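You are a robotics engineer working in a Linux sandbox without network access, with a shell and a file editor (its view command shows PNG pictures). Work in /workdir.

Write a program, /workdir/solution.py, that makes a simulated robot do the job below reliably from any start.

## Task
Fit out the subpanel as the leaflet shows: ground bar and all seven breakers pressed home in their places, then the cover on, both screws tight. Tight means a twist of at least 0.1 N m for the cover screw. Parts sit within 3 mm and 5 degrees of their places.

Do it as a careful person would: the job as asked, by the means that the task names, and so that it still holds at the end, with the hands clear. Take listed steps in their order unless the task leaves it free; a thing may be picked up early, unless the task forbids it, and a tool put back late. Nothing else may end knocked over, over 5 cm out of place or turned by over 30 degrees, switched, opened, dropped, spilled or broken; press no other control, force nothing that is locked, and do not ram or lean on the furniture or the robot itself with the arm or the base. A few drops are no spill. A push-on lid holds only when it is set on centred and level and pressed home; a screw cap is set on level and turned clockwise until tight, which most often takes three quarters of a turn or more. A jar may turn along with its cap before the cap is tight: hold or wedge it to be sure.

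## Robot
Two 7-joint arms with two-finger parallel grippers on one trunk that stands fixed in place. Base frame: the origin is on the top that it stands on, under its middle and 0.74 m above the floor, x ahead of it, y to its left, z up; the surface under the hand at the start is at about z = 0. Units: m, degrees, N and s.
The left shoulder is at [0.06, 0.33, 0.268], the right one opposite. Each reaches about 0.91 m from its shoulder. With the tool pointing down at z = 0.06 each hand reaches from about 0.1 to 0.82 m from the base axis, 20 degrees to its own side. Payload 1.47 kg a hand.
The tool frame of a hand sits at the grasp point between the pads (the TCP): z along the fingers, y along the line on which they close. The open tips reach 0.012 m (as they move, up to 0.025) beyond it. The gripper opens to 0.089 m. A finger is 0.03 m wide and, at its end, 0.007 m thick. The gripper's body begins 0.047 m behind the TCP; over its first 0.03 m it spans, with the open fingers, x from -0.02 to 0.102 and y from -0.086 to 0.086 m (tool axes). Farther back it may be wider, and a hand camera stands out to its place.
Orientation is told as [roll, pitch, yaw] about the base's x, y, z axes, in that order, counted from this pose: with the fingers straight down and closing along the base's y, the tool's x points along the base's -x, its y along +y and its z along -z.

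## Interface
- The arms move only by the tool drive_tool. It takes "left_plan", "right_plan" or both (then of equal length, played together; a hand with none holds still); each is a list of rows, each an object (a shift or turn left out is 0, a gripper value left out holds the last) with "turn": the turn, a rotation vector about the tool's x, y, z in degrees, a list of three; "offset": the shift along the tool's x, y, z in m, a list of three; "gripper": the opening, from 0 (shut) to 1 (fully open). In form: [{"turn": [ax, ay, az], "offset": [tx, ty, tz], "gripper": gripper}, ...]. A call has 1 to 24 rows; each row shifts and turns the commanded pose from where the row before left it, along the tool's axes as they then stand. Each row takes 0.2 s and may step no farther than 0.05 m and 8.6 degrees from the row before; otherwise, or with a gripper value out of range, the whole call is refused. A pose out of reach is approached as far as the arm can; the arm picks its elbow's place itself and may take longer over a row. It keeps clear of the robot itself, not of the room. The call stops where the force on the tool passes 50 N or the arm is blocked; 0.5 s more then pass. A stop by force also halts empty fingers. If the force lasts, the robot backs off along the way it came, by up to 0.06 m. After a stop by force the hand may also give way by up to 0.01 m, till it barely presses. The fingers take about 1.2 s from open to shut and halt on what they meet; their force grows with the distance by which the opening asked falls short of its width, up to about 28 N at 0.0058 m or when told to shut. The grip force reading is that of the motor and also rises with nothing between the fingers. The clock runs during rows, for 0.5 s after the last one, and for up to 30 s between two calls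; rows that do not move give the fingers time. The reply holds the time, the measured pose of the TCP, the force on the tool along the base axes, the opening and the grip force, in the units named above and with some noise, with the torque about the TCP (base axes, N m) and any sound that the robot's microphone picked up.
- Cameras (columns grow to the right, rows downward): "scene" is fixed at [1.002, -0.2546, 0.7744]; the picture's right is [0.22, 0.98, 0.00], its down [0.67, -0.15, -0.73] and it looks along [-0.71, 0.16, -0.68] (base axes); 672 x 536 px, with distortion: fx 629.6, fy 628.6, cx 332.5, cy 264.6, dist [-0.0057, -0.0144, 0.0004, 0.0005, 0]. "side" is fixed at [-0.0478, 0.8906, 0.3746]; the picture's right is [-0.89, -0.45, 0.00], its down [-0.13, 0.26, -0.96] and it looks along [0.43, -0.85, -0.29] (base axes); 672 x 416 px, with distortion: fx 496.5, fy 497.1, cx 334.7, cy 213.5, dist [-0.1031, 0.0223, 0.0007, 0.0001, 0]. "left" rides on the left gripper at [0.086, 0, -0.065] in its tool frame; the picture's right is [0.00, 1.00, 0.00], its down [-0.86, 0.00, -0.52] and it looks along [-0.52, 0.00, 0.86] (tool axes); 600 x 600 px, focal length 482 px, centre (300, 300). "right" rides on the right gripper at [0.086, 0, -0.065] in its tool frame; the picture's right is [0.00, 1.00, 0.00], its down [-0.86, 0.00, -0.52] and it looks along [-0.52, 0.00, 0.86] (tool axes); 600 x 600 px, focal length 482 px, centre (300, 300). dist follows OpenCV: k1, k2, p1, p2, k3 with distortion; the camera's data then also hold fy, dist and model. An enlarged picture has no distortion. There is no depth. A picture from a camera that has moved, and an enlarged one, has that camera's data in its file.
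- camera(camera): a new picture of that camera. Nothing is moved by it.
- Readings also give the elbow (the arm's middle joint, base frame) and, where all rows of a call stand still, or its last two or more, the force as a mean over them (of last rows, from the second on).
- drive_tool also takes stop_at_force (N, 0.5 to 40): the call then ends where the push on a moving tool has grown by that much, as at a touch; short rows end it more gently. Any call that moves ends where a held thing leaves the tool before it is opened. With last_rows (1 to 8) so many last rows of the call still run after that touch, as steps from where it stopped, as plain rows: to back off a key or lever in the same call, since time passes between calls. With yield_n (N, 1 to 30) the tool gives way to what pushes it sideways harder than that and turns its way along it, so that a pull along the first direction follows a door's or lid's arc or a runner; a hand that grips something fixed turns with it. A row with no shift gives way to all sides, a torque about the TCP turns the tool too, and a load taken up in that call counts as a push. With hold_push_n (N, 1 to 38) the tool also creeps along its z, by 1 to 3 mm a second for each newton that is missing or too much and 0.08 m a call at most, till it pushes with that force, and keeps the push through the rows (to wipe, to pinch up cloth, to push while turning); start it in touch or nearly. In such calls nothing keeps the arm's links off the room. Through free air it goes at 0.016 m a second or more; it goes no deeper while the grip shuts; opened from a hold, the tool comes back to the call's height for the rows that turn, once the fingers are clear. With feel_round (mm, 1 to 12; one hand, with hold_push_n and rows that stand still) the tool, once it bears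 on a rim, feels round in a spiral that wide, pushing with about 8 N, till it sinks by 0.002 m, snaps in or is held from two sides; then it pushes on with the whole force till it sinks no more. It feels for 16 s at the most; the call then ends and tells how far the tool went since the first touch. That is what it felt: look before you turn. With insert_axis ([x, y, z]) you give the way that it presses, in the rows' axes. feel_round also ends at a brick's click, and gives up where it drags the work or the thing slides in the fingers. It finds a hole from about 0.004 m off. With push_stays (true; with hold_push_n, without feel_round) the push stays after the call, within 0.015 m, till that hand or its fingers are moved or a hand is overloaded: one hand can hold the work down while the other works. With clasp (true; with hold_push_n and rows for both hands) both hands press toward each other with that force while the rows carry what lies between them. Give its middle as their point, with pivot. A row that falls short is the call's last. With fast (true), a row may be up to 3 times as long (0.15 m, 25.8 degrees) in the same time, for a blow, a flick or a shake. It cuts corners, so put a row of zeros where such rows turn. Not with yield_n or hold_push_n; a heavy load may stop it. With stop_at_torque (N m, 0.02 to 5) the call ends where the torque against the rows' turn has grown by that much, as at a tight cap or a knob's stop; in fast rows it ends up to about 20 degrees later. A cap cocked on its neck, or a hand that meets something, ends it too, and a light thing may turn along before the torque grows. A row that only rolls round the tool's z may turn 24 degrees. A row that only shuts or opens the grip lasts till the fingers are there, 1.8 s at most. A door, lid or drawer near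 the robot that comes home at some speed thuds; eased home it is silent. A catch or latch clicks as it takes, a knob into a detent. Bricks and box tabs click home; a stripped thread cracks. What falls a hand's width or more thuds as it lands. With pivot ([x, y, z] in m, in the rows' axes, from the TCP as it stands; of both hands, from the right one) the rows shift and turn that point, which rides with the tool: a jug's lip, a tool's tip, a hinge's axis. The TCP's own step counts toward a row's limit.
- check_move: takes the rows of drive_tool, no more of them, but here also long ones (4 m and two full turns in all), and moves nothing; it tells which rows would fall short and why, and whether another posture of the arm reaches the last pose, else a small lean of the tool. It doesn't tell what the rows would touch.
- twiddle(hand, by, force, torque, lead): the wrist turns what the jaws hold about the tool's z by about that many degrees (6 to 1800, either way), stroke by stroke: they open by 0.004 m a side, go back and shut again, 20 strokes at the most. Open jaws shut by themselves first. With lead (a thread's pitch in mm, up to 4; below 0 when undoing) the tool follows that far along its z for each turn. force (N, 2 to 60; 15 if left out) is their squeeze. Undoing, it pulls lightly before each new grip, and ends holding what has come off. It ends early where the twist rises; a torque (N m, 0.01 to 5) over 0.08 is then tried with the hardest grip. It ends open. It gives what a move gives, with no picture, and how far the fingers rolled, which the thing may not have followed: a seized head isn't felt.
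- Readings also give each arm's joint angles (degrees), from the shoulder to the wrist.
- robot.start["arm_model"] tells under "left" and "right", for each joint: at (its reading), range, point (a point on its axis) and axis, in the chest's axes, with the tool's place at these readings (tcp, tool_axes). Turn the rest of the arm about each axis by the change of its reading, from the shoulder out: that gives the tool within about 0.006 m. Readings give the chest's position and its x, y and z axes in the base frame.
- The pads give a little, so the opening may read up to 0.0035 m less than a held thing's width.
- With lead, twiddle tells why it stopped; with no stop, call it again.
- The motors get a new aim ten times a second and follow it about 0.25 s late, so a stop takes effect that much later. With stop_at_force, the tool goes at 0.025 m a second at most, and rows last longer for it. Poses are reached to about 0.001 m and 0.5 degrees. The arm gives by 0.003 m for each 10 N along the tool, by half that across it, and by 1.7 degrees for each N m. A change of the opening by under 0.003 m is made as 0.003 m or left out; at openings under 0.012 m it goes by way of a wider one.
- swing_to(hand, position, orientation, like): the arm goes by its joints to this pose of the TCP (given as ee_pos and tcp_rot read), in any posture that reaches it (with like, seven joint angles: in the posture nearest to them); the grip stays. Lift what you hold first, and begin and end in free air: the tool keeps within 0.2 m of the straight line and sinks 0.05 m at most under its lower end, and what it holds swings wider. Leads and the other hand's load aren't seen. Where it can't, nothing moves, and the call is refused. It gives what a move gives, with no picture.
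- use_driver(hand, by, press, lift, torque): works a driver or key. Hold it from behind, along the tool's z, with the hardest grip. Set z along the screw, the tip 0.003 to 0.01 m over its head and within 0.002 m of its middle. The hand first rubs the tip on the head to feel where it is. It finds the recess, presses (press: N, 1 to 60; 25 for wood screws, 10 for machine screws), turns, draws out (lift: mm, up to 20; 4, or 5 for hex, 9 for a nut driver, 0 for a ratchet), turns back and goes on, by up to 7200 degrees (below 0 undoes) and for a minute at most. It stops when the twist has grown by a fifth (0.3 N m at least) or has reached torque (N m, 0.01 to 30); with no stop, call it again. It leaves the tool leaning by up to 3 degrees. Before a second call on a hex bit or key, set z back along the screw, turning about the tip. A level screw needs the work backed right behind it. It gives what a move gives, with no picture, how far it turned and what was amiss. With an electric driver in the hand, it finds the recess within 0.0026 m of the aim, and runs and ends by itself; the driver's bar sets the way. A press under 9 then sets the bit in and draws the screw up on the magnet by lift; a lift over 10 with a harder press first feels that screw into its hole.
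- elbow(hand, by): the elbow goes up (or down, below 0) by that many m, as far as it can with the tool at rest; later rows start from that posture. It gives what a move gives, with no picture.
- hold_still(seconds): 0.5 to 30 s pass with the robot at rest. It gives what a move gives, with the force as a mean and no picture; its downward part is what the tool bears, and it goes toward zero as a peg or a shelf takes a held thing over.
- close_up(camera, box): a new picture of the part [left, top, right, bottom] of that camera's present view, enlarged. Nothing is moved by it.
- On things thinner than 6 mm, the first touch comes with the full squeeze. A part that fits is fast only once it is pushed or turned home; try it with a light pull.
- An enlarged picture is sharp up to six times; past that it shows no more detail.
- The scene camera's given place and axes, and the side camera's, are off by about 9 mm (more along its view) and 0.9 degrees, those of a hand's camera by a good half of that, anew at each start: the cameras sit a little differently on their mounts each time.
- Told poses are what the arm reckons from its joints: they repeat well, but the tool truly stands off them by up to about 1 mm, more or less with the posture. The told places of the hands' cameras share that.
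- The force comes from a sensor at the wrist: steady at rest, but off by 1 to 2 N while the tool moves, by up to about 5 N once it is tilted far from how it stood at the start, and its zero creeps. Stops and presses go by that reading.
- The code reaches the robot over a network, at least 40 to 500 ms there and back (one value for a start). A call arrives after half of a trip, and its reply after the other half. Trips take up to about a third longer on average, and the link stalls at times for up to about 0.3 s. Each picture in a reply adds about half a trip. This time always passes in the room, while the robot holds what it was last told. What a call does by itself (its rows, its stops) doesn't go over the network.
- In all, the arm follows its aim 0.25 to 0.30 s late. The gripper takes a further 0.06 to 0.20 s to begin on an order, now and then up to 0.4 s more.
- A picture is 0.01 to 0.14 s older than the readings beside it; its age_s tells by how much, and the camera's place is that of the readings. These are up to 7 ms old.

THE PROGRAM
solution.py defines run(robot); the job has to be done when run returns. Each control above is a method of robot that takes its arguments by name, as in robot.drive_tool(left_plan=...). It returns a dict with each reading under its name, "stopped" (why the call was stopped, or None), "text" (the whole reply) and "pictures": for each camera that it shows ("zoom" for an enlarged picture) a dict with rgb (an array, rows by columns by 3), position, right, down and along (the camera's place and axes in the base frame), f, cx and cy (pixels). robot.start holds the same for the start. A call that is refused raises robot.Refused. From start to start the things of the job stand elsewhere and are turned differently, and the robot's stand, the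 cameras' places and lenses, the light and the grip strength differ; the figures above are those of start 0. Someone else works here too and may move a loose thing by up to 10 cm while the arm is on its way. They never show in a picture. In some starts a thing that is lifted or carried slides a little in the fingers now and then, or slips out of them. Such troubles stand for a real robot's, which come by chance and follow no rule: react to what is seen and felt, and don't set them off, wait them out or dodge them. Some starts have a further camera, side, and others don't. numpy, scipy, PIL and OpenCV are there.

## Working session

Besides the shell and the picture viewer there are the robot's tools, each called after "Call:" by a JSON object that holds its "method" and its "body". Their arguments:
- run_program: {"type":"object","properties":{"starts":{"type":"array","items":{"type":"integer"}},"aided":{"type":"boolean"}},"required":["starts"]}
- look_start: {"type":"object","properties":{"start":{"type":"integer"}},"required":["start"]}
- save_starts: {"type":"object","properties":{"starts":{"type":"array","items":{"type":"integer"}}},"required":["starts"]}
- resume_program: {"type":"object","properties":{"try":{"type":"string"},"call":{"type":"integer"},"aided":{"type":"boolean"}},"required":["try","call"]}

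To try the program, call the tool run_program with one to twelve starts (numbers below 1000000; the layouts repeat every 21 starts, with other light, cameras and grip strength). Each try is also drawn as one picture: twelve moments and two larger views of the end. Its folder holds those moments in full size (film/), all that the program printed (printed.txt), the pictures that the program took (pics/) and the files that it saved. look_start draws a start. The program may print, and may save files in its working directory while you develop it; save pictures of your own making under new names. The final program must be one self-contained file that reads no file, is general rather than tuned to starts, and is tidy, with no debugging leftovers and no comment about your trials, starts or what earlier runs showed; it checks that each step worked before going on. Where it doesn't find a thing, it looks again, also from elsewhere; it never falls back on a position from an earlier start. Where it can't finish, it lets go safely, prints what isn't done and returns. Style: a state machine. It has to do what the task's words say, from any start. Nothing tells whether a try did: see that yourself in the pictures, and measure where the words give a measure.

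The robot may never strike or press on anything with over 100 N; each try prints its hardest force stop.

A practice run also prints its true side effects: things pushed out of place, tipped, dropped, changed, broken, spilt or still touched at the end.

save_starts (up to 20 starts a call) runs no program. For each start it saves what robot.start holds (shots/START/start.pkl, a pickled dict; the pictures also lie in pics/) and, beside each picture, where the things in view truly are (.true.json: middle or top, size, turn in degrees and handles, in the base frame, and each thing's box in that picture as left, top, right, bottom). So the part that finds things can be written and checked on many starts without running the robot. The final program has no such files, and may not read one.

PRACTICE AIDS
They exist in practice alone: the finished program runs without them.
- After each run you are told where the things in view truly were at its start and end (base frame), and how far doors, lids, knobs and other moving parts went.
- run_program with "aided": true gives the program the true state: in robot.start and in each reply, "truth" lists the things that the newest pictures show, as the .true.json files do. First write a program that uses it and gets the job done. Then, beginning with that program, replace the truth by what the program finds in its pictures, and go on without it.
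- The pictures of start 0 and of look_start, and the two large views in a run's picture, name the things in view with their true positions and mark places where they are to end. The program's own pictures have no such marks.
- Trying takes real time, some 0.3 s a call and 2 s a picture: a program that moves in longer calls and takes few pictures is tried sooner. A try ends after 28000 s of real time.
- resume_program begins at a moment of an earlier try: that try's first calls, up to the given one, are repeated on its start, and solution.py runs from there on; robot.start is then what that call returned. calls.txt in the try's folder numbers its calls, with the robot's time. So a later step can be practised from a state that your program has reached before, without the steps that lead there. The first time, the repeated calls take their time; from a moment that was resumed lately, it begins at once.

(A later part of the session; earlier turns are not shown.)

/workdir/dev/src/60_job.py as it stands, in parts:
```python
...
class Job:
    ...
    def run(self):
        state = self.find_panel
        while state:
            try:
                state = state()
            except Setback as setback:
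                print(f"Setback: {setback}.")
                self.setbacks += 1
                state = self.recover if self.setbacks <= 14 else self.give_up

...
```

Call:
{"method": "run_program", "body": {"starts": [84,87,88,90,91,93,94,100]}}

```text
start 84: the program ran to its end; ended at 1847 s after 1041 calls; force stops 0; side effects: none; picture: runs/042_start84/film.png
truly, at the start (base frame, m): steel cover middle [0.38, -0.362, 0.011], turned -92.0 degrees; red double breaker middle [0.446, 0.112, 0.027], turned -174.0 degrees; yellow breaker middle [0.346, 0.17, 0.013], turned -94.0 degrees; yellow breaker middle [0.121, 0.165, 0.013], turned 101.0 degrees; blue breaker middle [0.097, -0.103, 0.013], turned 48.0 degrees; green breaker middle [0.222, 0.183, 0.013], turned -159.0 degrees; yellow breaker middle [0.221, 0.288, 0.035], turned -74.0 degrees; blue breaker middle [0.213, 0.381, 0.013], turned -139.0 degrees; ground bar middle [0.342, 0.304, 0.006], turned 69.0 degrees; cover screw middle [0.475, 0.036, 0.004], turned -5.0 degrees; cover screw middle [0.261, 0.107, 0.004], turned 39.0 degrees; subpanel leaflet middle [0.6, -0.035, 0.133], turned -91.0 degrees; subpanel screwdriver middle [0.215, -0.126, 0.015], turned -76.0 degrees; screw block middle [0.208, 0.068, 0.007], turned -90.0 degrees
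truly, at the end (base frame, m): steel cover middle [0.346, -0.06, 0.069], turned -90.0 degrees; red double breaker middle [0.345, 0.024, 0.047], turned -90.0 degrees; yellow breaker middle [0.345, -0.018, 0.047], turned -90.0 degrees; yellow breaker middle [0.345, -0.13, 0.047], turned -90.0 degrees; blue breaker middle [0.345, -0.074, 0.047], turned -90.0 degrees; green breaker middle [0.345, -0.102, 0.047], turned -90.0 degrees; yellow breaker middle [0.345, -0.046, 0.047], turned -90.0 degrees; blue breaker middle [0.345, -0.158, 0.047], turned -90.0 degrees; ground bar middle [0.283, -0.06, 0.038], turned 90.0 degrees; cover screw middle [0.276, 0.065, 0.052], turned 123.0 degrees; cover screw middle [0.414, -0.184, 0.052], turned -69.0 degrees; blue handwheel middle [0.31, -0.537, 0.01], turned -90.0 degrees; red handwheel middle [0.24, -0.537, 0.01], turned -90.0 degrees; red handwheel middle [0.38, -0.537, 0.01], turned -90.0 degrees; bonnet nut middle [0.31, -0.607, 0.008], turned -90.0 degrees; bonnet nut middle [0.24, -0.607, 0.008], turned -90.0 degrees
The subpanel is fitted out.

start 87: the program ran to its end; ended at 1638 s after 852 calls; force stops 0; side effects: none; picture: runs/042_start87/film.png
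truly, at the start (base frame, m): steel cover middle [0.304, -0.36, 0.011], turned 173.0 degrees; red double breaker middle [0.467, 0.085, 0.027], turned 51.0 degrees; yellow breaker middle [0.238, 0.171, 0.013], turned 6.0 degrees; yellow breaker middle [0.466, 0.163, 0.013], turned -168.0 degrees; blue breaker middle [0.116, 0.006, 0.013], turned 98.0 degrees; green breaker middle [0.483, -0.019, 0.013], turned -90.0 degrees; yellow breaker middle [0.225, 0.302, 0.013], turned -178.0 degrees; blue breaker middle [0.333, 0.343, 0.013], turned -38.0 degrees; ground bar middle [0.504, 0.28, 0.006], turned 115.0 degrees; cover screw middle [0.021, 0.077, 0.004], turned 174.0 degrees; cover screw middle [0.39, 0.209, 0.004], turned 33.0 degrees; subpanel leaflet middle [0.624, -0.06, 0.133], turned -90.0 degrees; subpanel screwdriver middle [0.215, -0.103, 0.015], turned -96.0 degrees; screw block middle [0.208, 0.068, 0.007], turned -90.0 degrees
truly, at the end (base frame, m): steel cover middle [0.345, -0.06, 0.069], turned -90.0 degrees; red double breaker middle [0.345, 0.024, 0.047], turned -90.0 degrees; yellow breaker middle [0.345, -0.018, 0.047], turned -90.0 degrees; yellow breaker middle [0.345, -0.046, 0.047], turned -90.0 degrees; blue breaker middle [0.345, -0.158, 0.047], turned -91.0 degrees; green breaker middle [0.345, -0.102, 0.047], turned -90.0 degrees; yellow breaker middle [0.345, -0.13, 0.047], turned -90.0 degrees; blue breaker middle [0.345, -0.074, 0.047], turned -90.0 degrees; ground bar middle [0.283, -0.06, 0.038], turned 90.0 degrees; cover screw middle [0.021, 0.077, 0.004], turned 174.0 degrees; cover screw middle [0.277, 0.065, 0.058], turned -120.0 degrees; blue handwheel middle [0.31, -0.537, 0.01], turned -90.0 degrees; red handwheel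 middle [0.24, -0.537, 0.01], turned -90.0 degrees; red handwheel middle [0.38, -0.537, 0.01], turned -90.0 degrees; bonnet nut middle [0.31, -0.607, 0.008], turned -90.0 degrees; bonnet nut middle [0.24, -0.607, 0.008], turned -90.0 degrees
dev stop

start 88: the program ran to its end; ended at 2374 s after 1204 calls; force stops 0; side effects: mf wheel0 tipped; mf wheel1 tipped; mf wheel0 was pushed out of place; mf wheel2 was pushed out of place; picture: runs/042_start88/film.png
truly, at the start (base frame, m): steel cover middle [0.319, 0.102, 0.011], turned -5.0 degrees; red double breaker middle [0.24, 0.816, 0.027], turned -3.0 degrees; yellow breaker middle [0.073, 0.653, 0.013], turned 24.0 degrees; yellow breaker middle [0.357, 0.824, 0.013], turned -28.0 degrees; blue breaker middle [0.109, 0.819, 0.013], turned -48.0 degrees; green breaker middle [0.479, 0.477, 0.013], turned 45.0 degrees; yellow breaker middle [0.231, 0.7, 0.013], turned 39.0 degrees; blue breaker middle [0.342, 0.657, 0.035], turned 100.0 degrees; ground bar middle [0.527, 0.742, 0.006], turned 61.0 degrees; cover screw middle [0.417, 0.723, 0.004], turned 139.0 degrees; cover screw middle [0.475, 0.602, 0.004], turned 1.0 degrees; blue handwheel middle [0.45, -0.037, 0.01], turned -90.0 degrees; red handwheel middle [0.38, -0.037, 0.01], turned -90.0 degrees; bonnet nut middle [0.45, -0.107, 0.008], turned -90.0 degrees; rubber mallet middle [0.81, -0.02, 0.169], turned 90.0 degrees; bonnet nut middle [0.38, -0.107, 0.008], turned -90.0 degrees
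truly, at the end (base frame, m): steel cover middle [0.345, 0.44, 0.069], turned -90.0 degrees; red double breaker middle [0.345, 0.524, 0.047], turned -90.0 degrees; yellow breaker middle [0.345, 0.37, 0.047], turned -90.0 degrees; yellow breaker middle [0.345, 0.482, 0.047], turned -90.0 degrees; blue breaker middle [0.345, 0.342, 0.047], turned -90.0 degrees; green breaker middle [0.345, 0.398, 0.047], turned -90.0 degrees; yellow breaker middle [0.345, 0.454, 0.047], turned -90.0 degrees; blue breaker middle [0.345, 0.426, 0.047], turned -90.0 degrees; ground bar middle [0.283, 0.44, 0.038], turned 90.0 degrees; cover screw middle [0.277, 0.564, 0.052], turned -10.0 degrees; cover screw middle [0.413, 0.316, 0.052], turned 144.0 degrees; blue handwheel middle [0.315, 0.436, 0.071], turned 94.0 degrees; water manifold middle [0.331, -0.44, 0.039], turned -90.0 degrees; screw block middle [0.208, 0.568, 0.007], turned -90.0 degrees; subpanel screwdriver middle [0.17, 0.351, 0.015], turned -100.0 degrees; manifold leaflet middle [0.614, -0.44, 0.133], turned -90.0 degrees
The subpanel is fitted out.

start 90: the program ran to its end; ended at 1930 s after 1013 calls; force stops 0; side effects: none; picture: runs/042_start90/film.png
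truly, at the start (base frame, m): steel cover middle [0.279, 0.019, 0.011], turned -167.0 degrees; red double breaker middle [0.586, 0.646, 0.027], turned -150.0 degrees; yellow breaker middle [0.113, 0.536, 0.013], turned 59.0 degrees; yellow breaker middle [0.531, 0.732, 0.013], turned 12.0 degrees; blue breaker middle [0.414, 0.569, 0.013], turned 114.0 degrees; green breaker middle [0.357, 0.759, 0.013], turned 5.0 degrees; yellow breaker middle [0.244, 0.777, 0.013], turned 36.0 degrees; blue breaker middle [0.228, 0.639, 0.013], turned 11.0 degrees; ground bar middle [0.366, 0.658, 0.006], turned -9.0 degrees; cover screw middle [0.311, 0.523, 0.004], turned -9.0 degrees; cover screw middle [0.157, 0.623, 0.004], turned -152.0 degrees; red handwheel middle [0.38, -0.137, 0.01], turned -90.0 degrees; blue handwheel middle [0.45, -0.137, 0.01], turned -90.0 degrees; blue handwheel middle [0.31, -0.137, 0.01], turned -90.0 degrees; red handwheel middle [0.24, -0.137, 0.01], turned -90.0 degrees; bonnet nut middle [0.38, -0.207, 0.008], turned -90.0 degrees
truly, at the end (base frame, m): steel cover middle [0.344, 0.34, 0.069], turned -90.0 degrees; red double breaker middle [0.345, 0.424, 0.047], turned -90.0 degrees; yellow breaker middle [0.345, 0.27, 0.047], turned -90.0 degrees; yellow breaker middle [0.345, 0.354, 0.047], turned -90.0 degrees; blue breaker middle [0.345, 0.326, 0.047], turned -90.0 degrees; green breaker middle [0.345, 0.298, 0.047], turned -90.0 degrees; yellow breaker middle [0.345, 0.382, 0.047], turned -90.0 degrees; blue breaker middle [0.345, 0.242, 0.047], turned -90.0 degrees; ground bar middle [0.283, 0.34, 0.038], turned 90.0 degrees; cover screw middle [0.413, 0.215, 0.052], turned 169.0 degrees; cover screw middle [0.276, 0.465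, 0.052], turned 4.0 degrees; water manifold middle [0.331, -0.54, 0.039], turned -90.0 degrees; screw block middle [0.208, 0.468, 0.007], turned -90.0 degrees; manifold leaflet middle [0.614, -0.54, 0.133], turned -90.0 degrees; valve cartridge middle [0.315, -0.282, 0.028], turned -90.0 degrees; valve cartridge middle [0.255, -0.282, 0.028], turned -90.0 degrees
The subpanel is fitted out.

start 91: the program ran to its end; ended at 1378 s after 790 calls; force stops 0; side effects: none; picture: runs/042_start91/film.png
truly, at the start (base frame, m): steel cover middle [0.331, -0.347, 0.011], turned 5.0 degrees; red double breaker middle [0.102, 0.122, 0.027], turned 176.0 degrees; yellow breaker middle [0.438, 0.111, 0.013], turned -1.0 degrees; yellow breaker middle [0.608, 0.297, 0.013], turned -11.0 degrees; blue breaker middle [0.164, 0.242, 0.013], turned -24.0 degrees; green breaker middle [0.099, -0.072, 0.013], turned 9.0 degrees; yellow breaker middle [0.245, 0.349, 0.013], turned 16.0 degrees; blue breaker middle [0.32, 0.186, 0.013], turned -177.0 degrees; ground bar middle [0.376, 0.345, 0.006], turned -143.0 degrees; cover screw middle [0.522, 0.2, 0.004], turned -93.0 degrees; cover screw middle [0.12, 0.016, 0.004], turned -168.0 degrees; subpanel leaflet middle [0.62, -0.067, 0.133], turned -90.0 degrees; screw block middle [0.208, 0.068, 0.007], turned -90.0 degrees; charger plug middle [0.935, 0.036, 0.209], turned 0.0 degrees; subpanel screwdriver middle [0.218, -0.115, 0.015], turned -94.0 degrees
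truly, at the end (base frame, m): steel cover middle [0.345, -0.06, 0.069], turned -90.0 degrees; red double breaker middle [0.345, 0.024, 0.047], turned -90.0 degrees; yellow breaker middle [0.345, -0.018, 0.047], turned -90.0 degrees; yellow breaker middle [0.345, -0.046, 0.047], turned -90.0 degrees; blue breaker middle [0.345, -0.158, 0.047], turned -90.0 degrees; green breaker middle [0.345, -0.102, 0.047], turned -90.0 degrees; yellow breaker middle [0.345, -0.13, 0.047], turned -90.0 degrees; blue breaker middle [0.345, -0.074, 0.047], turned -90.0 degrees; ground bar middle [0.283, -0.06, 0.038], turned -90.0 degrees; cover screw middle [0.522, 0.2, 0.004], turned -93.0 degrees; cover screw middle [0.12, 0.016, 0.004], turned -168.0 degrees; subpanel leaflet middle [0.62, -0.067, 0.133], turned -90.0 degrees; screw block middle [0.208, 0.068, 0.007], turned -90.0 degrees; subpanel screwdriver middle [0.218, -0.115, 0.015], turned -94.0 degrees; charger plug middle [0.935, 0.036, 0.209], turned 0.0 degrees
dev stop

start 93: the program ran to its end; ended at 2281 s after 1223 calls; force stops 0; side effects: none; picture: runs/042_start93/film.png
truly, at the start (base frame, m): steel cover middle [0.213, 0.016, 0.011], turned -170.0 degrees; red double breaker middle [0.415, 0.694, 0.027], turned 58.0 degrees; yellow breaker middle [0.142, 0.579, 0.013], turned 127.0 degrees; yellow breaker middle [0.473, 0.54, 0.013], turned 91.0 degrees; blue breaker middle [0.117, 0.446, 0.013], turned -48.0 degrees; green breaker middle [0.291, 0.674, 0.013], turned -80.0 degrees; yellow breaker middle [0.146, 0.694, 0.013], turned 170.0 degrees; blue breaker middle [0.347, 0.533, 0.013], turned -1.0 degrees; ground bar middle [0.218, 0.772, 0.006], turned 171.0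 degrees; cover screw middle [0.138, 0.207, 0.004], turned 135.0 degrees; cover screw middle [0.455, 0.446, 0.004], turned 1.0 degrees; red handwheel middle [0.38, -0.137, 0.01], turned -90.0 degrees; blue handwheel middle [0.45, -0.137, 0.01], turned -90.0 degrees; blue handwheel middle [0.31, -0.137, 0.01], turned -90.0 degrees; red handwheel middle [0.24, -0.137, 0.01], turned -90.0 degrees; subpanel leaflet middle [0.603, 0.257, 0.133], turned -89.0 degrees
truly, at the end (base frame, m): steel cover middle [0.345, 0.34, 0.069], turned -90.0 degrees; red double breaker middle [0.345, 0.424, 0.047], turned -90.0 degrees; yellow breaker middle [0.345, 0.27, 0.047], turned -90.0 degrees; yellow breaker middle [0.345, 0.354, 0.047], turned -90.0 degrees; blue breaker middle [0.345, 0.242, 0.047], turned -90.0 degrees; green breaker middle [0.345, 0.298, 0.047], turned -90.0 degrees; yellow breaker middle [0.345, 0.382, 0.047], turned -90.0 degrees; blue breaker middle [0.345, 0.326, 0.047], turned -90.0 degrees; ground bar middle [0.283, 0.34, 0.038], turned -90.0 degrees; cover screw middle [0.138, 0.207, 0.004], turned 135.0 degrees; cover screw middle [0.455, 0.446, 0.004], turned 1.0 degrees; red handwheel middle [0.24, -0.137, 0.01], turned -90.0 degrees; blue handwheel middle [0.31, -0.137, 0.01], turned -90.0 degrees; subpanel screwdriver middle [0.206, 0.282, 0.015], turned -86.0 degrees; red handwheel middle [0.38, -0.137, 0.01], turned -90.0 degrees; bonnet nut middle [0.24, -0.207, 0.008], turned -90.0 degrees
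dev stop

start 94: the program ran to its end; ended at 1904 s after 959 calls; force stops 0; side effects: none; picture: runs/042_start94/film.png
truly, at the start (base frame, m): steel cover middle [0.38, -0.3, 0.011], turned -172.0 degrees; red double breaker middle [0.587, 0.344, 0.027], turned 63.0 degrees; yellow breaker middle [0.13, 0.036, 0.013], turned -89.0 degrees; yellow breaker middle [0.213, 0.372, 0.013], turned -147.0 degrees; blue breaker middle [0.446, 0.347, 0.013], turned -97.0 degrees; green breaker middle [0.091, 0.193, 0.013], turned 71.0 degrees; yellow breaker middle [0.221, 0.26, 0.013], turned 22.0 degrees; blue breaker middle [0.357, 0.464, 0.013], turned 1.0 degrees; ground bar middle [0.315, 0.326, 0.006], turned 79.0 degrees; cover screw middle [0.136, 0.108, 0.004], turned -101.0 degrees; cover screw middle [0.368, 0.362, 0.004], turned 119.0 degrees; subpanel leaflet middle [0.615, 0.05, 0.133], turned -91.0 degrees; subpanel screwdriver middle [0.22, -0.046, 0.015], turned -87.0 degrees; screw block middle [0.208, 0.168, 0.007], turned -90.0 degrees
truly, at the end (base frame, m): steel cover middle [0.345, 0.04, 0.069], turned -90.0 degrees; red double breaker middle [0.345, 0.124, 0.047], turned -90.0 degrees; yellow breaker middle [0.345, 0.082, 0.047], turned -90.0 degrees; yellow breaker middle [0.345, 0.054, 0.047], turned -90.0 degrees; blue breaker middle [0.345, 0.026, 0.047], turned -90.0 degrees; green breaker middle [0.345, -0.002, 0.047], turned -90.0 degrees; yellow breaker middle [0.345, -0.03, 0.047], turned -90.0 degrees; blue breaker middle [0.345, -0.058, 0.047], turned -90.0 degrees; ground bar middle [0.283, 0.04, 0.038], turned 90.0 degrees; cover screw middle [0.276, 0.165, 0.052], turned 51.0 degrees; cover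 screw middle [0.414, -0.084, 0.052], turned 131.0 degrees; valve cartridge middle [0.315, -0.582, 0.028], turned -90.0 degrees; valve cartridge middle [0.255, -0.582, 0.028], turned -90.0 degrees; valve cartridge middle [0.375, -0.582, 0.028], turned -90.0 degrees; bonnet nut middle [0.31, -0.507, 0.008], turned -90.0 degrees; cartridge block middle [0.345, -0.582, 0.007], turned -90.0 degrees
The subpanel is fitted out.

start 100: the program ran to its end; ended at 18089 s after 9794 calls; force stops 0; side effects: none; picture: runs/042_start100/film.png
truly, at the start (base frame, m): steel cover middle [0.368, -0.087, 0.011], turned 4.0 degrees; red double breaker middle [0.052, 0.439, 0.027], turned 71.0 degrees; yellow breaker middle [0.159, 0.53, 0.013], turned -19.0 degrees; yellow breaker middle [0.397, 0.512, 0.013], turned -156.0 degrees; blue breaker middle [0.283, 0.637, 0.013], turned -17.0 degrees; green breaker middle [0.294, 0.516, 0.013], turned -166.0 degrees; yellow breaker middle [0.07, 0.651, 0.013], turned -78.0 degrees; blue breaker middle [0.223, 0.41, 0.013], turned -29.0 degrees; ground bar middle [0.526, 0.622, 0.006], turned 149.0 degrees; cover screw middle [0.408, 0.33, 0.004], turned 175.0 degrees; cover screw middle [0.145, 0.238, 0.004], turned 159.0 degrees; subpanel leaflet middle [0.574, 0.24, 0.133], turned -90.0 degrees; subpanel screwdriver middle [0.159, 0.099, 0.015], turned -83.0 degrees; blue handwheel middle [0.4, -0.237, 0.01], turned -90.0 degrees; red handwheel middle [0.33, -0.237, 0.01], turned -90.0 degrees; blue handwheel middle [0.26, -0.237, 0.01], turned -90.0 degrees
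truly, at the end (base frame, m): steel cover middle [0.295, 0.24, 0.069], turned -90.0 degrees; red double breaker middle [0.295, 0.324, 0.047], turned -90.0 degrees; yellow breaker middle [0.295, 0.17, 0.047], turned -90.0 degrees; yellow breaker middle [0.295, 0.254, 0.047], turned -90.0 degrees; blue breaker middle [0.295, 0.226, 0.047], turned -90.0 degrees; green breaker middle [0.295, 0.198, 0.047], turned -90.0 degrees; yellow breaker middle [0.295, 0.282, 0.047], turned -90.0 degrees; blue breaker middle [0.295, 0.142, 0.047], turned -90.0 degrees; ground bar middle [0.233, 0.24, 0.038], turned 90.0 degrees; cover screw middle [0.408, 0.33, 0.004], turned 175.0 degrees; cover screw middle [0.316, -0.164, 0.004], turned -164.0 degrees; red handwheel middle [0.33, -0.237, 0.01], turned -90.0 degrees; blue handwheel middle [0.26, -0.237, 0.01], turned -90.0 degrees; blue handwheel middle [0.4, -0.237, 0.01], turned -90.0 degrees; red handwheel middle [0.19, -0.237, 0.01], turned -90.0 degrees; bonnet nut middle [0.33, -0.307, 0.008], turned -90.0 degrees
dev stop
```

```bash
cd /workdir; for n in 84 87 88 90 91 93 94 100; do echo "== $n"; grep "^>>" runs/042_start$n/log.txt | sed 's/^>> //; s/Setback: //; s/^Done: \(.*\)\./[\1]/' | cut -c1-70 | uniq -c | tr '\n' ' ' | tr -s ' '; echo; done
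```

```text
== 84
 1 [ground bar on its holder] 1 [red breaker in slots 1 and 2] 1 [yellow breaker in slot 3] 1 [yellow breaker in slot 4] 1 [blue breaker in slot 5] 1 [green breaker in slot 6] 1 [yellow breaker in slot 7] 1 [blue breaker in slot 8] 1 [cover on the box] 1 [near screw in its hole] 1 [far screw in its hole] 1 [near screw tight] 1 [far screw tight] 1 [screwdriver back in its place] 1 The subpanel is fitted out. 
== 87
 1 [ground bar on its holder] 1 [red breaker in slots 1 and 2] 1 [yellow breaker in slot 3] 1 [yellow breaker in slot 4] 1 [blue breaker in slot 5] 1 [green breaker in slot 6] 1 [yellow breaker in slot 7] 1 [blue breaker in slot 8] 1 [cover on the box] 1 [near screw in its hole] 1 the left arm finds no free way. 2 something is in the way of the right hand. 1 the left arm finds no free way. 2 something is in the way of the right hand. 4 the left arm finds no free way. 
== 88
 1 the ground bar has left the left hand. 1 [ground bar on its holder] 1 [red breaker in slots 1 and 2] 1 [yellow breaker in slot 3] 1 [yellow breaker in slot 4] 1 [blue breaker in slot 5] 1 [green breaker in slot 6] 1 [yellow breaker in slot 7] 1 [blue breaker in slot 8] 1 [cover on the box] 1 the screw does not lie as it did. 1 [near screw in its hole] 1 [far screw in its hole] 1 the left arm was stopped on its way: stopped (left hand): the held thi 1 the screw does not go down. 1 the screw is tight, but it does not seem to be down. 1 [near screw tight] 1 the screw does not go down. 1 [far screw tight] 3 there is no room to set the screwdriver down. 1 the left arm was stopped on its way: stopped (left hand): the held thi 1 [screwdriver back in its place] 1 The subpanel is fitted out. 
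== 90
 1 [ground bar on its holder] 1 [red breaker in slots 1 and 2] 1 [yellow breaker in slot 3] 1 [yellow breaker in slot 4] 1 [blue breaker in slot 5] 1 [green breaker in slot 6] 1 [yellow breaker in slot 7] 1 [blue breaker in slot 8] 1 [cover on the box] 1 [near screw in its hole] 1 [far screw in its hole] 1 [near screw tight] 1 [far screw tight] 1 [screwdriver back in its place] 1 The subpanel is fitted out. 
== 91
 1 [ground bar on its holder] 1 [red breaker in slots 1 and 2] 1 the yellow breaker has shifted in the right hand. 1 the right arm was stopped on its way: stopped (right hand): the held t 1 [yellow breaker in slot 3] 1 [yellow breaker in slot 4] 1 the left arm was stopped on its way: stopped (left hand): the held thi 1 [blue breaker in slot 5] 1 [green breaker in slot 6] 1 [yellow breaker in slot 7] 1 [blue breaker in slot 8] 1 [cover on the box] 1 the screw is not where it was seen. 1 the screw does not lie as it did. 1 the screw is not where it was seen. 2 the screw does not lie as it did. 1 the screw is not where it was seen. 1 the screw does not lie as it did. 3 the screw is not where it was seen. 
== 93
 1 the right arm was stopped on its way: stopped (right hand): the held t 2 the ground bar is not where it was seen. 1 [ground bar on its holder] 1 [red breaker in slots 1 and 2] 1 [yellow breaker in slot 3] 1 the left hand was stopped: stopped in row 3 (left hand): the held thin 1 the right arm was stopped on its way: stopped (right hand): the held t 1 [yellow breaker in slot 4] 1 the left arm was stopped on its way: stopped (right hand): the held th 1 [blue breaker in slot 5] 1 the left arm was stopped on its way: stopped (left hand): the held thi 1 [green breaker in slot 6] 1 [yellow breaker in slot 7] 1 [blue breaker in slot 8] 1 the left hand was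 stopped: stopped in row 3 (left hand): the held thin 1 the cover does not go in. 1 [cover on the box] 1 the screw is not where it was seen. 9 the screw does not lie as it did. 
== 94
 1 [ground bar on its holder] 1 [red breaker in slots 1 and 2] 1 [yellow breaker in slot 3] 1 [yellow breaker in slot 4] 1 [blue breaker in slot 5] 1 [green breaker in slot 6] 1 [yellow breaker in slot 7] 1 [blue breaker in slot 8] 1 [cover on the box] 1 [near screw in its hole] 1 [far screw in its hole] 1 [near screw tight] 1 [far screw tight] 1 [screwdriver back in its place] 1 The subpanel is fitted out. 
== 100
 2 the pictures don't show the ground bar on its holder. 1 [ground bar on its holder] 1 [red breaker in slots 1 and 2] 1 [yellow breaker in slot 3] 1 [yellow breaker in slot 4] 1 [blue breaker in slot 5] 1 [green breaker in slot 6] 1 [yellow breaker in slot 7] 1 [blue breaker in slot 8] 1 [cover on the box] 1 the screw is not where it was seen. 1 the left hand was stopped: stopped in row 3 (left hand): the held thin 1 the screw does not lie as it did. 1 the left arm was stopped on its way: stopped (left hand): the held thi 1 the right hand was stopped: stopped in row 3 (right hand): the held th 1 the right hand has missed the screw and closed to 3 mm. 1 the screw is not where it was seen. 1 the left hand was stopped: stopped in row 3 (left hand): the held thin 1 the left arm was stopped on its way: stopped (left hand): the held thi 1 the left hand was stopped: stopped in row 3 (left hand): the held thin 
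```

```bash
cd /workdir/dev; cat src/60_job.py
```

```text
# ------------------------------------------------------------------------------------------------
# The job, as a state machine
# ------------------------------------------------------------------------------------------------

class Step(NamedTuple):
    kind: str
    goal: str
    action: str             # the state that does it, once the part is held above its seat
    seat: np.ndarray        # in the panel's frame
    clear: float = 0.018    # the height above the seat at which the part touches nothing yet
    yaws: tuple = (0,)      # the turns in which it fits
    entry: np.ndarray = np.eye(4)       # how it is offered to the seat, if not straight
    holds: Holds = None     # the grasps for this step, if not the part's usual ones


def slot(number):
    return shift(0, 0.098 - (number - 1) * SLOT_PITCH, 0.012)


PIN_HEIGHT, BAR_LEAN, SCREW_LENGTH = 0.008, 16, 0.02
ANY_YAW = tuple(range(0, 360, 45))
SCREWS = list(zip(("near", "far"), BOSSES))
STEPS = [Step("bar", "ground bar on its holder", "seat_bar", shift(-0.062, 0, 0.030), 0.01, (0, 180),
              shift(z=PIN_HEIGHT) @ turn("y", BAR_LEAN)),
         Step("red", "red breaker in slots 1 and 2", "seat_breaker", slot(1.5)),
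         *(Step(colour, f"{colour} breaker in slot {number}", "seat_breaker", slot(number))
           for number, colour in enumerate(("yellow", "yellow", "blue", "green", "yellow", "blue"), 3)),
         Step("cover", "cover on the box", "seat_cover", shift(z=RIM_HEIGHT), 0.03),
         *(Step("screw", f"{which} screw in its hole", "seat_screw", shift(*at, 0.04), 0.028, ANY_YAW) for which, at in SCREWS),
         *(Step("driver", f"{which} screw tight", "find_tip", shift(*at, 0.06), 0.022, ANY_YAW) for which, at in SCREWS)]

ASIDE = [(0, 0), (0, 0), (0.8, 0), (-0.8, 0), (0, 0.8), (0, -0.8), (1.6, 0), (-1.6, 0),
         (1, 1), (-1, -1), (1, -1), (-1, 1), (2.4, 0), (-2.4, 0)]      # mm along the tool's x and y
HOLES = np.c_[BOSSES, (0, 0)]
STROKE, TWIST = 290, 0.2        # degrees that the wrist turns at a time, and N m at which a screw is tight for sure
WHOLE_BENCH = np.array([(0.1, -0.75), (0.62, 0.75)])
CLOSE_LOOKS = {"cover": (0.38, None, 0.16), "screw": (0.2, 0.09, 0.03), "driver": (0.28, None, 0.16)}     # distance, span, reach
STANDING = spread(1.5, 1.5, 1, 0.15, 0.15, 0.3)


class Job:
    """Each state is a method that does one step, checks it and gives the next state.

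    find_panel -> survey -> calibrate -> choose
    choose -> inspect or (search ->) examine -> pick -> regrip ... -> carry -> seat_... -> check -> choose
    With the screwdriver: ... carry -> find_tip -> wind_back -> stroke ... -> check_twist -> choose,
    and at last ... carry -> put_back -> check_driver -> choose -> finish

    regrip may lead to set_down, and a check to press_home, shift_cover or examine.
    A Setback in any state leads to recover, and too many of them within one step to give_up.
    """

    def __init__(self, robot):
        self.link = Link(robot)
        self.hands = [Worker(self.link, "left"), Worker(self.link, "right")]
        self.world = World([hand.arm.shoulder for hand in self.hands])
        for hand, partner in zip(self.hands, self.hands[::-1]):
            hand.world, hand.partner = self.world, partner
        self.fitters = []           # the hands that reach the panel
        self.steps = list(STEPS)
        self.resume = self.find_panel
        self.setbacks = self.handovers = self.touch_ups = 0
        self.due = 0                # the count of snaps at which the present part is home
        self.overview = self.target = self.clutter = self.handling = self.seating = self.last_seen = None
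        self.let_go_at = self.correction = None
        self.bore, self.heights = None, []      # the present screw's axis, and the tip's height on it after each stroke
        self.misfit = np.eye(4)     # how the present part sits off its seat
        self.missed, self.mistaken = [], []     # grasps that were tried, and places where a part was thought to lie

    def run(self):
        state = self.find_panel
        while state:
            try:
                state = state()
            except Setback as setback:
                print(f"Setback: {setback}.")
                self.setbacks += 1
                state = self.recover if self.setbacks <= 14 else self.give_up

    @property
    def step(self):
        return self.steps[0]

    @property
    def holder(self):
        return next((hand for hand in self.hands if hand.load), None)

    def view(self, target, away, hands, **options):
        """Bring one of these hands' cameras to a view of the target, from farther off if need be."""
        hand = view_of(hands, target, away, **options)
        if not hand:
            raise Setback("there is no place to look from")
        return hand

    # ---- Getting to know the bench

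    def find_panel(self):
        world, shots, shape = self.world, [], SHAPES["panel"]
        blockers = Solids(world.blockers())
        for y in (0.2, -0.15, 0.0, 0.45, -0.45):
            hand = go_and_see([self.hands[y < 0]], (0.33 + 0.01 * (self.setbacks % 5), y, 0), 0.45)
            shots += [hand.look()] if hand else []
            for _, *middle, _ in match_outline(OUTLINES["panel"], shots, WHOLE_BENCH, blockers, 2) if hand else ():
                away = {hand: np.linalg.norm(middle - hand.arm.shoulder[:2]) for hand in self.hands}
                self.fitters = [hand for hand in self.hands if away[hand] < max(0.66, min(away.values()) + MM)]
                shot = self.view((*middle, 0), 0.42, self.fitters).look()
                for _, x, y, yaw in match_outline(OUTLINES["panel"], [shot], middle + np.array([[-0.06], [0.06]]), blockers, 1):
                    T, share = max((panel_as_seen(shape.resting("+z", x, y, yaw + way), shot, world.blockers())
                                    for way in (0, 180)), key=lambda found: found[1])
                    if share > 0.75:
                        world.panel, self.resume = Thing("panel", shape.settled(T)), self.survey
                        return self.survey
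        raise Setback("the panel is not in sight")

    def survey(self):
        world = self.world
        self.overview = self.overview or Survey(world, self.fitters, world.panel.middle + (0.15, 0, 0))
        behind = world.panel.middle[:2] + np.array([(0.09, -0.15), (0.32, 0.15)])
        while self.overview.extend():
            world.leaflet = None
            found = search("leaflet", self.overview.shots, behind, world.blockers())
            world.leaflet = found[0] if found else None
        if world.leaflet is None:
            self.overview = None
            raise Setback("the leaflet is not in sight")
        self.resume = self.calibrate
        return self.calibrate

    def calibrate(self):
        world, panels = self.world, []
        for hand in self.fitters:
            hand.mount = CAMERA_MOUNT.copy()
            shots = views_of_panel(hand)
            T, share = world.panel.T, 0.0
            for _ in range(3):
                if len(shots) >= 3 and share < 0.9:
                    T, share = calibrate(hand, T, shots, world.blockers(without=world.panel))
            if share < 0.8:
                raise Setback(f"the {hand.name} camera could not be set by the panel")
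            panels.append(T)
        world.panel.T = between(panels[0], panels[-1], 0.5)
        for kind in ("cover", *BREAKERS, "bar", "block", "screw"):
            self.take_stock(kind, self.overview.shots, world.work_area())
        self.resume = self.choose
        return self.choose

    def missing(self, kind):
        wanted = 1 if kind in ("block", "driver") else sum(step.kind == kind for step in self.steps)
        return wanted - len(self.world.all_of(kind))

    def take_stock(self, kind, shots, area):
        """Add the things of this kind that the pictures show, as far as some are missing."""
        if self.missing(kind) > 0:
            self.world.loose += search(kind, shots, area, self.world.blockers() + self.mistaken, self.missing(kind))

    def confirm(self, thing, shot):
        """Whether the picture shows the thing about as it lay. If so, its pose is brought up to date."""
        others = self.world.blockers(without=thing)
        T, share = best_fit(thing.shape, thing.shape.lookalikes(thing.T), [shot], others)
        if share < LEAST_SHARE.get(thing.kind, 0.6):
            return False
        thing.T = T
        thing.settle([shot], others)
        return True

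    def look_about(self, shot):
        """Bring what is known of the target's surroundings up to date."""
        world, near = self.world, self.target.middle
        neighbours = [thing for thing in world.loose if thing is not self.target and thing.kind not in ("screw", "block")
                      and np.linalg.norm(thing.middle - near) < 0.14]
        gone = [thing for thing in neighbours
                if shot.sees(apply(thing.T, corners_of(thing.shape.bounds)), Solids(world.blockers(without=thing))).mean() > 0.7
                and not self.confirm(thing, shot)]
        world.loose = [thing for thing in world.loose if thing not in gone]
        for thing in gone:
            self.take_stock(thing.kind, [shot], thing.middle[:2] + [[-0.14], [0.14]])
        self.clutter = clutter_near(near, shot, world.blockers())

    # ---- Getting hold of a part

    def choose(self):
        """Take a part that has just been lost, or one that lies in the way, or else the handiest."""
        if not self.steps:
            return self.finish
        kind = self.step.kind
        things = self.world.all_of(kind)
        self.handling = Handling(self.step, self.hands, self.fitters)
        if self.holder:
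            return self.regrip
        if not things or (self.missing(kind) > 0 and self.last_seen is not None):
            return self.search
        things = [thing for thing in things if self.world.over_panel(thing.middle)] or things
        self.target = min(things, key=lambda thing: min((plan.cost for plan in self.pick_plans(thing, [])), default=np.inf))
        return self.examine if self.setbacks or kind == "screw" else self.inspect

    def pick_plans(self, thing, clutter, makeshift=False):
        """The ways to pick the thing up; those like one that has failed come last."""
        grasps = makeshift_grasps(thing.kind) if makeshift else self.handling.holds.final + self.handling.holds.others
        plans = [plan for hand in self.fitters for plan in ways_to_pick(hand, thing, grasps, clutter, self.handling)]
        return [plan._replace(cost=plan.cost + 1.5 * sum(distance(T, thing.T @ plan.grasp.G) < 0.012
                                                         and angle_between(T, thing.T @ plan.grasp.G) < 12
                                                         for T in self.missed)) for plan in plans]

    def search(self):
        """Look over the bench piece by piece, beginning where the part was last seen."""
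        world, kind = self.world, self.step.kind
        if kind == "driver" and self.last_seen is None:
            self.last_seen = orange_spot(self.overview.shots, world.work_area(), Solids(world.blockers()))
        places, self.last_seen = world.patches(self.last_seen), None
        for place in places:
            shots = views_round(self.fitters, place, 0.45 if kind == "cover" else 0.33)
            thing = world.hunt(kind, shots, place, PATCH, more=self.mistaken).find() if shots else None
            found = [thing] if thing else search(kind, shots, place[:2] + [[-PATCH], [PATCH]],
                                                 world.blockers() + self.mistaken) if shots else []
            if found:
                self.target = found[0]
                world.loose.append(self.target)
                return self.examine
        self.mistaken = []
        raise Setback(f"no {NAMES.get(kind, kind)} is in sight")

    def inspect(self):
        """One close look at a part that lies on the bench."""
        shot = self.view(self.target.middle, 0.36 if self.target.kind == "cover" else 0.23, self.fitters).look()
        if not self.confirm(self.target, shot):
            return self.examine
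        self.look_about(shot)
        return self.pick

    def examine(self):
        """Close looks from several sides at a part that is small, or that may lie in any way."""
        thing, world = self.target, self.world
        away, span, reach = CLOSE_LOOKS.get(thing.kind, (0.23, None, 0.1))
        shots = views_round(self.fitters, thing.middle, away, span)
        found = world.hunt(thing.kind, shots, thing.middle, reach, without=thing).find() if shots else None
        if not found:
            world.loose.remove(thing)
            self.last_seen = thing.middle
            self.mistaken.append(thing.solid)
            raise Setback(f"the {thing.name} is not where it was seen")
        thing.T, thing.trust = found.T, found.trust
        state = thing.kind in ("bar", *BREAKERS) and self.verdict(world.panel.T @ self.step.seat, 0.014, 8)
        if state:
            world.loose.remove(thing)
            return state
        self.look_about(shots[-1].hand.look())
        return self.pick

    def pick(self):
        thing, world = self.target, self.world
        plans = self.pick_plans(thing, self.clutter)
        if all(plan.cost > 9 for plan in plans):
            plans += self.pick_plans(thing, self.clutter, makeshift=True)
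        _, hand, grasp, posture, _ = cheapest(plans, f"pick up the {thing.name}")
        self.missed.append(thing.T @ grasp.G)
        hand.grip(grasp.opening)
        hand.travel(posture)
        shot = hand.look_at(thing)
        if thing.kind == "screw":
            T = world.hunt(thing.kind, [shot], thing.middle, 0.02, without=thing).polish(thing.T, FLAT)
        else:
            T, share = fit(thing.shape, thing.T, [shot], others=world.blockers(without=thing))
            T = T if share > 0.45 else None
        if T is None or distance(T, thing.T) > 5 * MM or angle_between(T, thing.T) > 8:
            raise Setback(f"the {thing.name} does not lie as it did")
        thing.T = T
        hand.close_in(above(T @ grasp.G, HOVER), T @ grasp.G)
        hand.close_on(thing, grasp)
        world.loose.remove(thing)
        if thing.kind == "driver" and self.steps[-1].action != "put_back":
            holds = Holds(thing.shape, [grasp], self.handling.holds.others)
            self.steps.append(Step("driver", "screwdriver back in its place", "put_back", inverse(world.panel.T) @ T, holds=holds))
        self.last_seen, self.handovers, self.touch_ups, self.due = thing.middle, 0, 0, self.link.snaps + 1
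        hand.way_out = raised(hand.tool, HOVER + 0.02)
        hand.back_out()
        return self.regrip

    def regrip(self):
        """Pass the part from hand to hand until it is held as it has to be fitted."""
        giver, taker = self.holder, self.holder.partner
        thing = giver.load
        if thing.kind != self.step.kind:
< truncated lines 283-338 >
....panel.T if thing.kind == "cover" else self.panel_in([shot], thing)     # the cover hides it
        return panel @ self.seating.seat @ hand.grasp.G

    def carry(self):
        """Bring the part right above its seat."""
        hand, step = self.holder, self.step
        self.seating = cheapest(ways_to_seat(hand, step, [hand.grasp]), f"reach the place of the {hand.load.name}")
        hand.travel(self.seating.posture)
        target = self.aim()
        hand.close_in(raised(target, APPROACH), raised(target, step.clear))
        return getattr(self, step.action)

    def thread(self, target, start, end, force, slack):
        """Feel the part into its seat, from `start` to `end` (mm from the seat, in the panel's axes).

        After a touch it is offered a little aside, most of all along the camera's view, where its place is least sure.
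        Gives the tool's pose at the end.
        """
        hand = self.seating.hand
        for aside in ASIDE:
            over, down = (shift(*(self.world.panel.T[:3, :3] @ way + target[:3, :2] @ aside * (1, 1, 0)) * MM) @ target
                          for way in (start, end))
            hand.adjust(over)
            if hand.feel(down, force, 1.5 * MM) < slack * MM:
                return down
            if not hand.still_holds():
                break
        raise Setback(f"the {hand.load.name} does not go in")

    def release(self):
        """Let the part go at its seat. From here on, a setback leads to the check."""
        hand = self.seating.hand
        checks = {"cover": self.check_cover, "screw": self.check_screw, "driver": self.check_driver}
        self.resume = checks.get(self.step.kind, self.check)
        self.let_go_at, self.last_seen = hand.tool, hand.held[:3, 3]
        hand.let_go()
        return self.resume

    def seat_breaker(self):
        self.thread(self.aim(), (0, 0, 17), (0, 0, 0), 5.0, 4.5)
        self.seating.hand.press(self.due)
        return self.release()

    def seat_bar(self):
        """Thread it onto its pins, leaning away from the wall, and let it slide down."""
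        hand, up = self.seating.hand, turn("y", BAR_LEAN / 2)[:3, 2]
        target = self.aim()
        self.thread(target, 3 * up, -4.5 * up, 5.0, 3)
        if angle_between(self.aim(), target) > 2:
            raise Setback("the ground bar has caught on a pin")
        hand.grasp = hand.grasp._replace(play=4 * MM)
        return self.release()

    def sound(self):
        """Touch the cover beside the hole with the load's tip, as one picture doesn't tell how far away that is.

        Gives the seat's pose.
        """
        hand, target = self.seating.hand, self.aim()
        seat = target @ inverse(hand.grasp.G)
        inward = shift(*self.world.panel.T[:3, 0] * -0.014 * np.sign(self.step.seat[0, 3]))
        beside_hole, touching = (inward @ raised(target, height) for height in (self.step.clear, COVER_HEIGHT - self.step.seat[2, 3]))
        hand.adjust(beside_hole, 1 * MM)
        hand.adjust(raised(touching, 6 * MM), 1 * MM)
        hand.feel(raised(touching, -7 * MM), 2.5, 1 * MM)
        early = hand.tool[2, 3] - touching[2, 3]
        hand.adjust(beside_hole, 2 * MM)
        if abs(early) > 5.5 * MM:
            raise Setback(f"the {hand.load.name} is not held as it seems")
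        ray = hand.held[:3, 3] - (hand.tool @ hand.mount)[:3, 3]
        hand.held = shift(*-ray * early / ray[2]) @ hand.held
        return seat

    def seat_screw(self):
        """Feel it into its hole, and let it go from higher up, so that the fingers are clear when the thread takes it."""
        hand, seat = self.seating.hand, self.sound()
        self.resume = self.check_screw      # it may drop into the hole by itself
        entered = raised(self.thread(seat @ hand.grasp.G, (0, 0, 22), (0, 0, 9), 3.0, 5), 5.5 * MM)
        hand.adjust(entered, 1 * MM)
        hand.steady(entered, np.array([(0, 0, SCREW_LENGTH)]), 0.35 * MM)
        return self.release()

    def seat_cover(self):
        target = self.aim()
        self.thread(target, (0, 0, 20), (0, 0, -1), 7.0, 4.5)
        self.seating.hand.steady(shift(z=self.seating.hand.tool[2, 3] - target[2, 3]) @ target, HOLES, 0.5 * MM)
        return self.release()

    def check_cover(self):
        """See whether its holes lie over the bores. If they are a little off, it is shifted on the rim."""
        thing, world = self.target, self.world
        seat = world.panel.T @ self.step.seat
        holes = apply(seat, HOLES)
        hand = self.view(seat[:3, 3], 0.34, [self.seating.hand], wanted=holes)
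        thing.T, share = fit(thing.shape, seat, [hand.look()], radii=(16, *WIDE), others=[world.panel.solid])
        if share < 0.5 or hole_error(thing.T, seat) > 4 * MM:
            return self.look_closer(seat)
        shots = [hand.look(hole, 0.05) for hole in holes]
        thing.T = fit(thing.shape, thing.T, shots, radii=NEAR)[0]
        seat = self.panel_in(shots, thing) @ self.step.seat
        if hole_error(thing.T, seat) > (0.8 + 0.1 * self.touch_ups) * MM:
            self.correction = seat @ inverse(thing.T)
            return self.shift_cover
        self.misfit = inverse(seat) @ thing.T
        return self.tick_off

    def shift_cover(self):
        """Take the cover by its knob just as it was let go, and move it over."""
        _, hand, grasp, posture, _ = self.seating
        self.touch_ups += 1
        hand.grip(grasp.opening)
        hand.travel(posture)
        hand.close_in(raised(self.let_go_at, APPROACH), self.let_go_at)
        off = (inverse(self.let_go_at) @ hand.tool)[:3, 3] * (1, 0, 1)      # across the knob, the fingers centre it
        end = self.correction @ self.let_go_at @ shift(*off)
        hand.close_on(self.target, grasp)
        hand.adjust(end, 2 * MM)
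        hand.steady(end, HOLES, 0.45 * MM)
        return self.release()

    def reach_down(self, place, yaws, height, what):
        """The best plan to point straight down at a place, from this height above it. Its `seat` is the tool's pose there."""
        targets, plans = np.array([place @ turn("z", yaw) @ DOWN for yaw in yaws]), []
        for hand in self.fitters:
            postures, costs = hand.postures(raised(targets, height), hand.room(floor=0), targets)
            plans += [Plan(cost + 0.3 * q[6] ** 2, hand, None, q, target) for cost, target, q in zip(costs, targets, postures)]
        return cheapest(plans, what)

    def press_home(self):
        """Press a part that lies on its seat with the shut fingers, clear of wall and toggle."""
        top = self.world.panel.T @ self.step.seat @ (shift(0.006, 0, 0.0175) if self.step.kind == "bar" else shift(0.014, 0, 0.060))
        self.resume, self.touch_ups = self.check, self.touch_ups + 1
        self.seating = self.reach_down(raised(top, tip_reach(0)), (0, 180), APPROACH, f"press the {self.target.name} home")
        _, hand, _, posture, target = self.seating
        hand.grip(0)
        hand.travel(posture)
        hand.close_in(raised(target, APPROACH), raised(target, 0.02))
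        hand.feel(raised(target, -1 * MM), 4.0, 1.5 * MM)
        hand.press(self.due)
        hand.back_out()
        return self.check

    def check(self):
        """Look whether the part sits where it should."""
        hand, thing, step, world = self.seating.hand, self.target, self.step, self.world
        thing.T = world.panel.T @ step.seat
        hand.grip(0.05)
        if step.kind == "bar":
            self.view(thing.middle, 0.22, [hand])
        shot = hand.look()
        panel = self.panel_in([shot], thing)
        seat = panel @ step.seat
        others = [(panel, world.panel.shape.boxes)]
        thing.T, share = fit(thing.shape, seat, [shot], spread(3, 3, 2, 2, 2, 3), others=others)
        seen = share + 0.3 * thing.shape.evidence(shot, thing.T, others) > 0.65
        return (seen and self.verdict(seat, 3 * MM, 4)) or self.look_closer(seat)

    def verdict(self, seat, height, angle):
        """The next state for a part that lies on its seat, within this height and angle. None if it doesn't."""
        thing, step = self.target, self.step
        off = min((inverse(seat @ turn("z", yaw)) @ thing.T for yaw in step.yaws), key=lambda T: angle_between(T, np.eye(4)))
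        *aside, high = apply(off, thing.shape.middle) - thing.shape.middle
        if np.hypot(*aside) > 3 * MM or high > height or angle_between(off, np.eye(4)) > angle:
            return None
        if high < 2.5 * MM and (self.link.snaps >= self.due or self.touch_ups >= 2):
            return self.tick_off
        return self.press_home if self.touch_ups < 2 else None

    def look_closer(self, expected):
        """The part is not seen on its seat, so it counts as loose again."""
        self.target.T, self.resume = expected, self.choose
        self.world.loose.append(self.target)
        raise Setback(f"the pictures don't show the {self.step.goal}")

    def height_of_screw(self, step):
        screw = Thing("screw", raised(self.world.panel.T @ step.seat, 3 * MM))
        shots = views_round(self.fitters, apply(screw.T, (0, 0, SCREW_LENGTH)), 0.2, 0.09)
        if not shots:
            raise Setback("there is no place to look from")
        return screw_height(shots, [(self.panel_in([shot], screw), self.world.panel.shape.boxes) for shot in shots], step.seat)

    def check_screw(self):
        if self.height_of_screw(self.step) is None:
            self.resume = self.choose
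            raise Setback(f"the pictures don't show the {self.step.goal}")
        return self.tick_off

    def tick_off(self):
        step, panel = self.steps.pop(0), self.world.panel
        if step.kind not in ("screw", "driver"):
            panel.shape = panel.shape.joined(self.target.shape, step.seat @ self.misfit)
        print(f"Done: {step.goal}.")
        self.resume, self.setbacks, self.missed, self.mistaken, self.last_seen = self.choose, 0, [], [], None
        self.due, self.touch_ups, self.handovers, self.misfit = self.link.snaps + 1, 0, 0, np.eye(4)
        return self.choose

    # ---- Working with the screwdriver

    def find_tip(self):
        """Find the tip's height by touch, and bring it over the screw."""
        hand = self.seating.hand
        hand.partner.park()
        self.bore, self.heights = self.sound(), []
        hand.adjust(hand.upright_at(self.bore, self.step.clear), 1 * MM)
        return self.wind_back

    def wind_back(self):
        """Lift the tip, wind the wrist back and aim anew: the handle gives a little in the fingers at each stroke."""
        hand, bore = self.seating.hand, self.bore
        low = self.heights[-1] + 6.5 * MM if self.heights else 0.014
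        high = low + 0.018      # from here the camera sees the tip against the plain cover
        hand.adjust(hand.upright_at(bore, high), 2 * MM)
        hand.spin(bore, high, -hand.arm.handed * np.degrees(hand.q[6]) - STROKE / 2, 22, fast=True)
        shot = hand.look(hand.held[:3, 3], 0.04)
        T, share = fit(hand.load.shape, hand.held, [shot], spread(0.01, 0.01, 0.01, 0.7, 0.7, 0.01), hand.tool)
        hand.held = (T if share > 0.6 else hand.held) @ shift(*np.array(ASIDE[self.setbacks // 2]) * MM)
        hand.adjust(hand.upright_at(bore, low), 1 * MM)
        hand.steady(hand.upright_at(bore, low), np.zeros((1, 3)), 0.6 * MM)
        return self.stroke

    def stroke(self):
        """Feel the tip into the recess and turn. The tip's height tells how the screw goes down."""
        hand, bore, heights = self.seating.hand, self.bore, self.heights
        if hand.feel(hand.upright_at(bore, -4 * MM), 3.0, 1 * MM) < 1.2 * MM:
            self.steps.insert(0, next(step for step in STEPS if step.kind == "screw" and distance(step.seat, self.step.seat) < 0.03))
            raise Setback("the screw is not in its hole")
        stopped = self.drive_screw(STROKE, 8)
        heights.append(hand.held[2, 3] - bore[2, 3])
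        if stopped:
            return self.check_twist
        if len(heights) > 2 and heights[-3] - heights[-1] < 0.7 * MM:
            raise Setback("the screw does not go down")
        return self.wind_back

    def drive_screw(self, degrees, step):
        """Press and turn. Gives whether the twist has ended the turn."""
        hand = self.seating.hand
        stopped = hand.spin(self.bore, hand.held[2, 3] - self.bore[2, 3], degrees, step, hold_push_n=10.0, stop_at_torque=TWIST)
        if stopped and "torque" not in stopped:
            raise Setback(f"the screwdriver was stopped: {stopped}")
        return bool(stopped)

    def check_twist(self):
        """The screw is tight if it is down on the cover and bears the twist once more."""
        if not self.drive_screw(20, 2):
            return self.wind_back
        if abs(self.heights[-1]) > 2 * MM:
            raise Setback("the screw is tight, but it does not seem to be down")
        self.seating.hand.back_out()
        return self.tick_off

    def put_back(self):
        hand, target = self.seating.hand, self.aim()
        hand.adjust(raised(target, 8 * MM), 1 * MM)
        if hand.feel(raised(target, -1 * MM), 2.5, 1 * MM) > 7 * MM:
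            raise Setback("something lies in the screwdriver's place")
        return self.release()

    def check_driver(self):
        thing = self.target
        thing.T = self.world.panel.T @ self.step.seat
        if not self.confirm(thing, self.view(thing.middle, 0.28, self.fitters).look()):
            return self.look_closer(thing.T)
        self.world.loose.append(thing)
        return self.tick_off

    # ---- Ending, and what to do after a setback

    def finish(self):
        for hand in self.hands:
            hand.park()
        print("The subpanel is fitted out.")

    def recover(self):
        """Get the hands out of close quarters, and find out what they still hold."""
        for hand in self.hands:
            if hand.load and not hand.still_holds():
                self.last_seen = hand.held[:3, 3]
                hand.load = hand.grasp = None
        if all(hand.load for hand in self.hands):
            next(hand for hand in self.hands if hand.way_out is not None).let_go()
        for hand in self.hands:
            hand.back_out()
        return self.regrip if self.holder else self.resume

    def give_up(self):
        """Put down what is still held, clear the hands and tell what is left to do."""
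        with contextlib.suppress(Setback):
            self.recover()
            if self.holder:
                self.set_down()
        for hand in self.hands:
            with contextlib.suppress(Setback):
                if hand.load:
                    hand.way_out = hand.tool
                    hand.feel(raised(hand.tool, -hand.tool[2, 3]), 3.0)
                    hand.let_go()
                hand.park()
        for step in self.steps:
            print(f"Not done: {step.goal}.")


def hole_error(T, seat):
    return np.abs(apply(inverse(seat) @ T, HOLES) - HOLES)[:, :2].max()


def run(robot):
    Job(robot).run()
```

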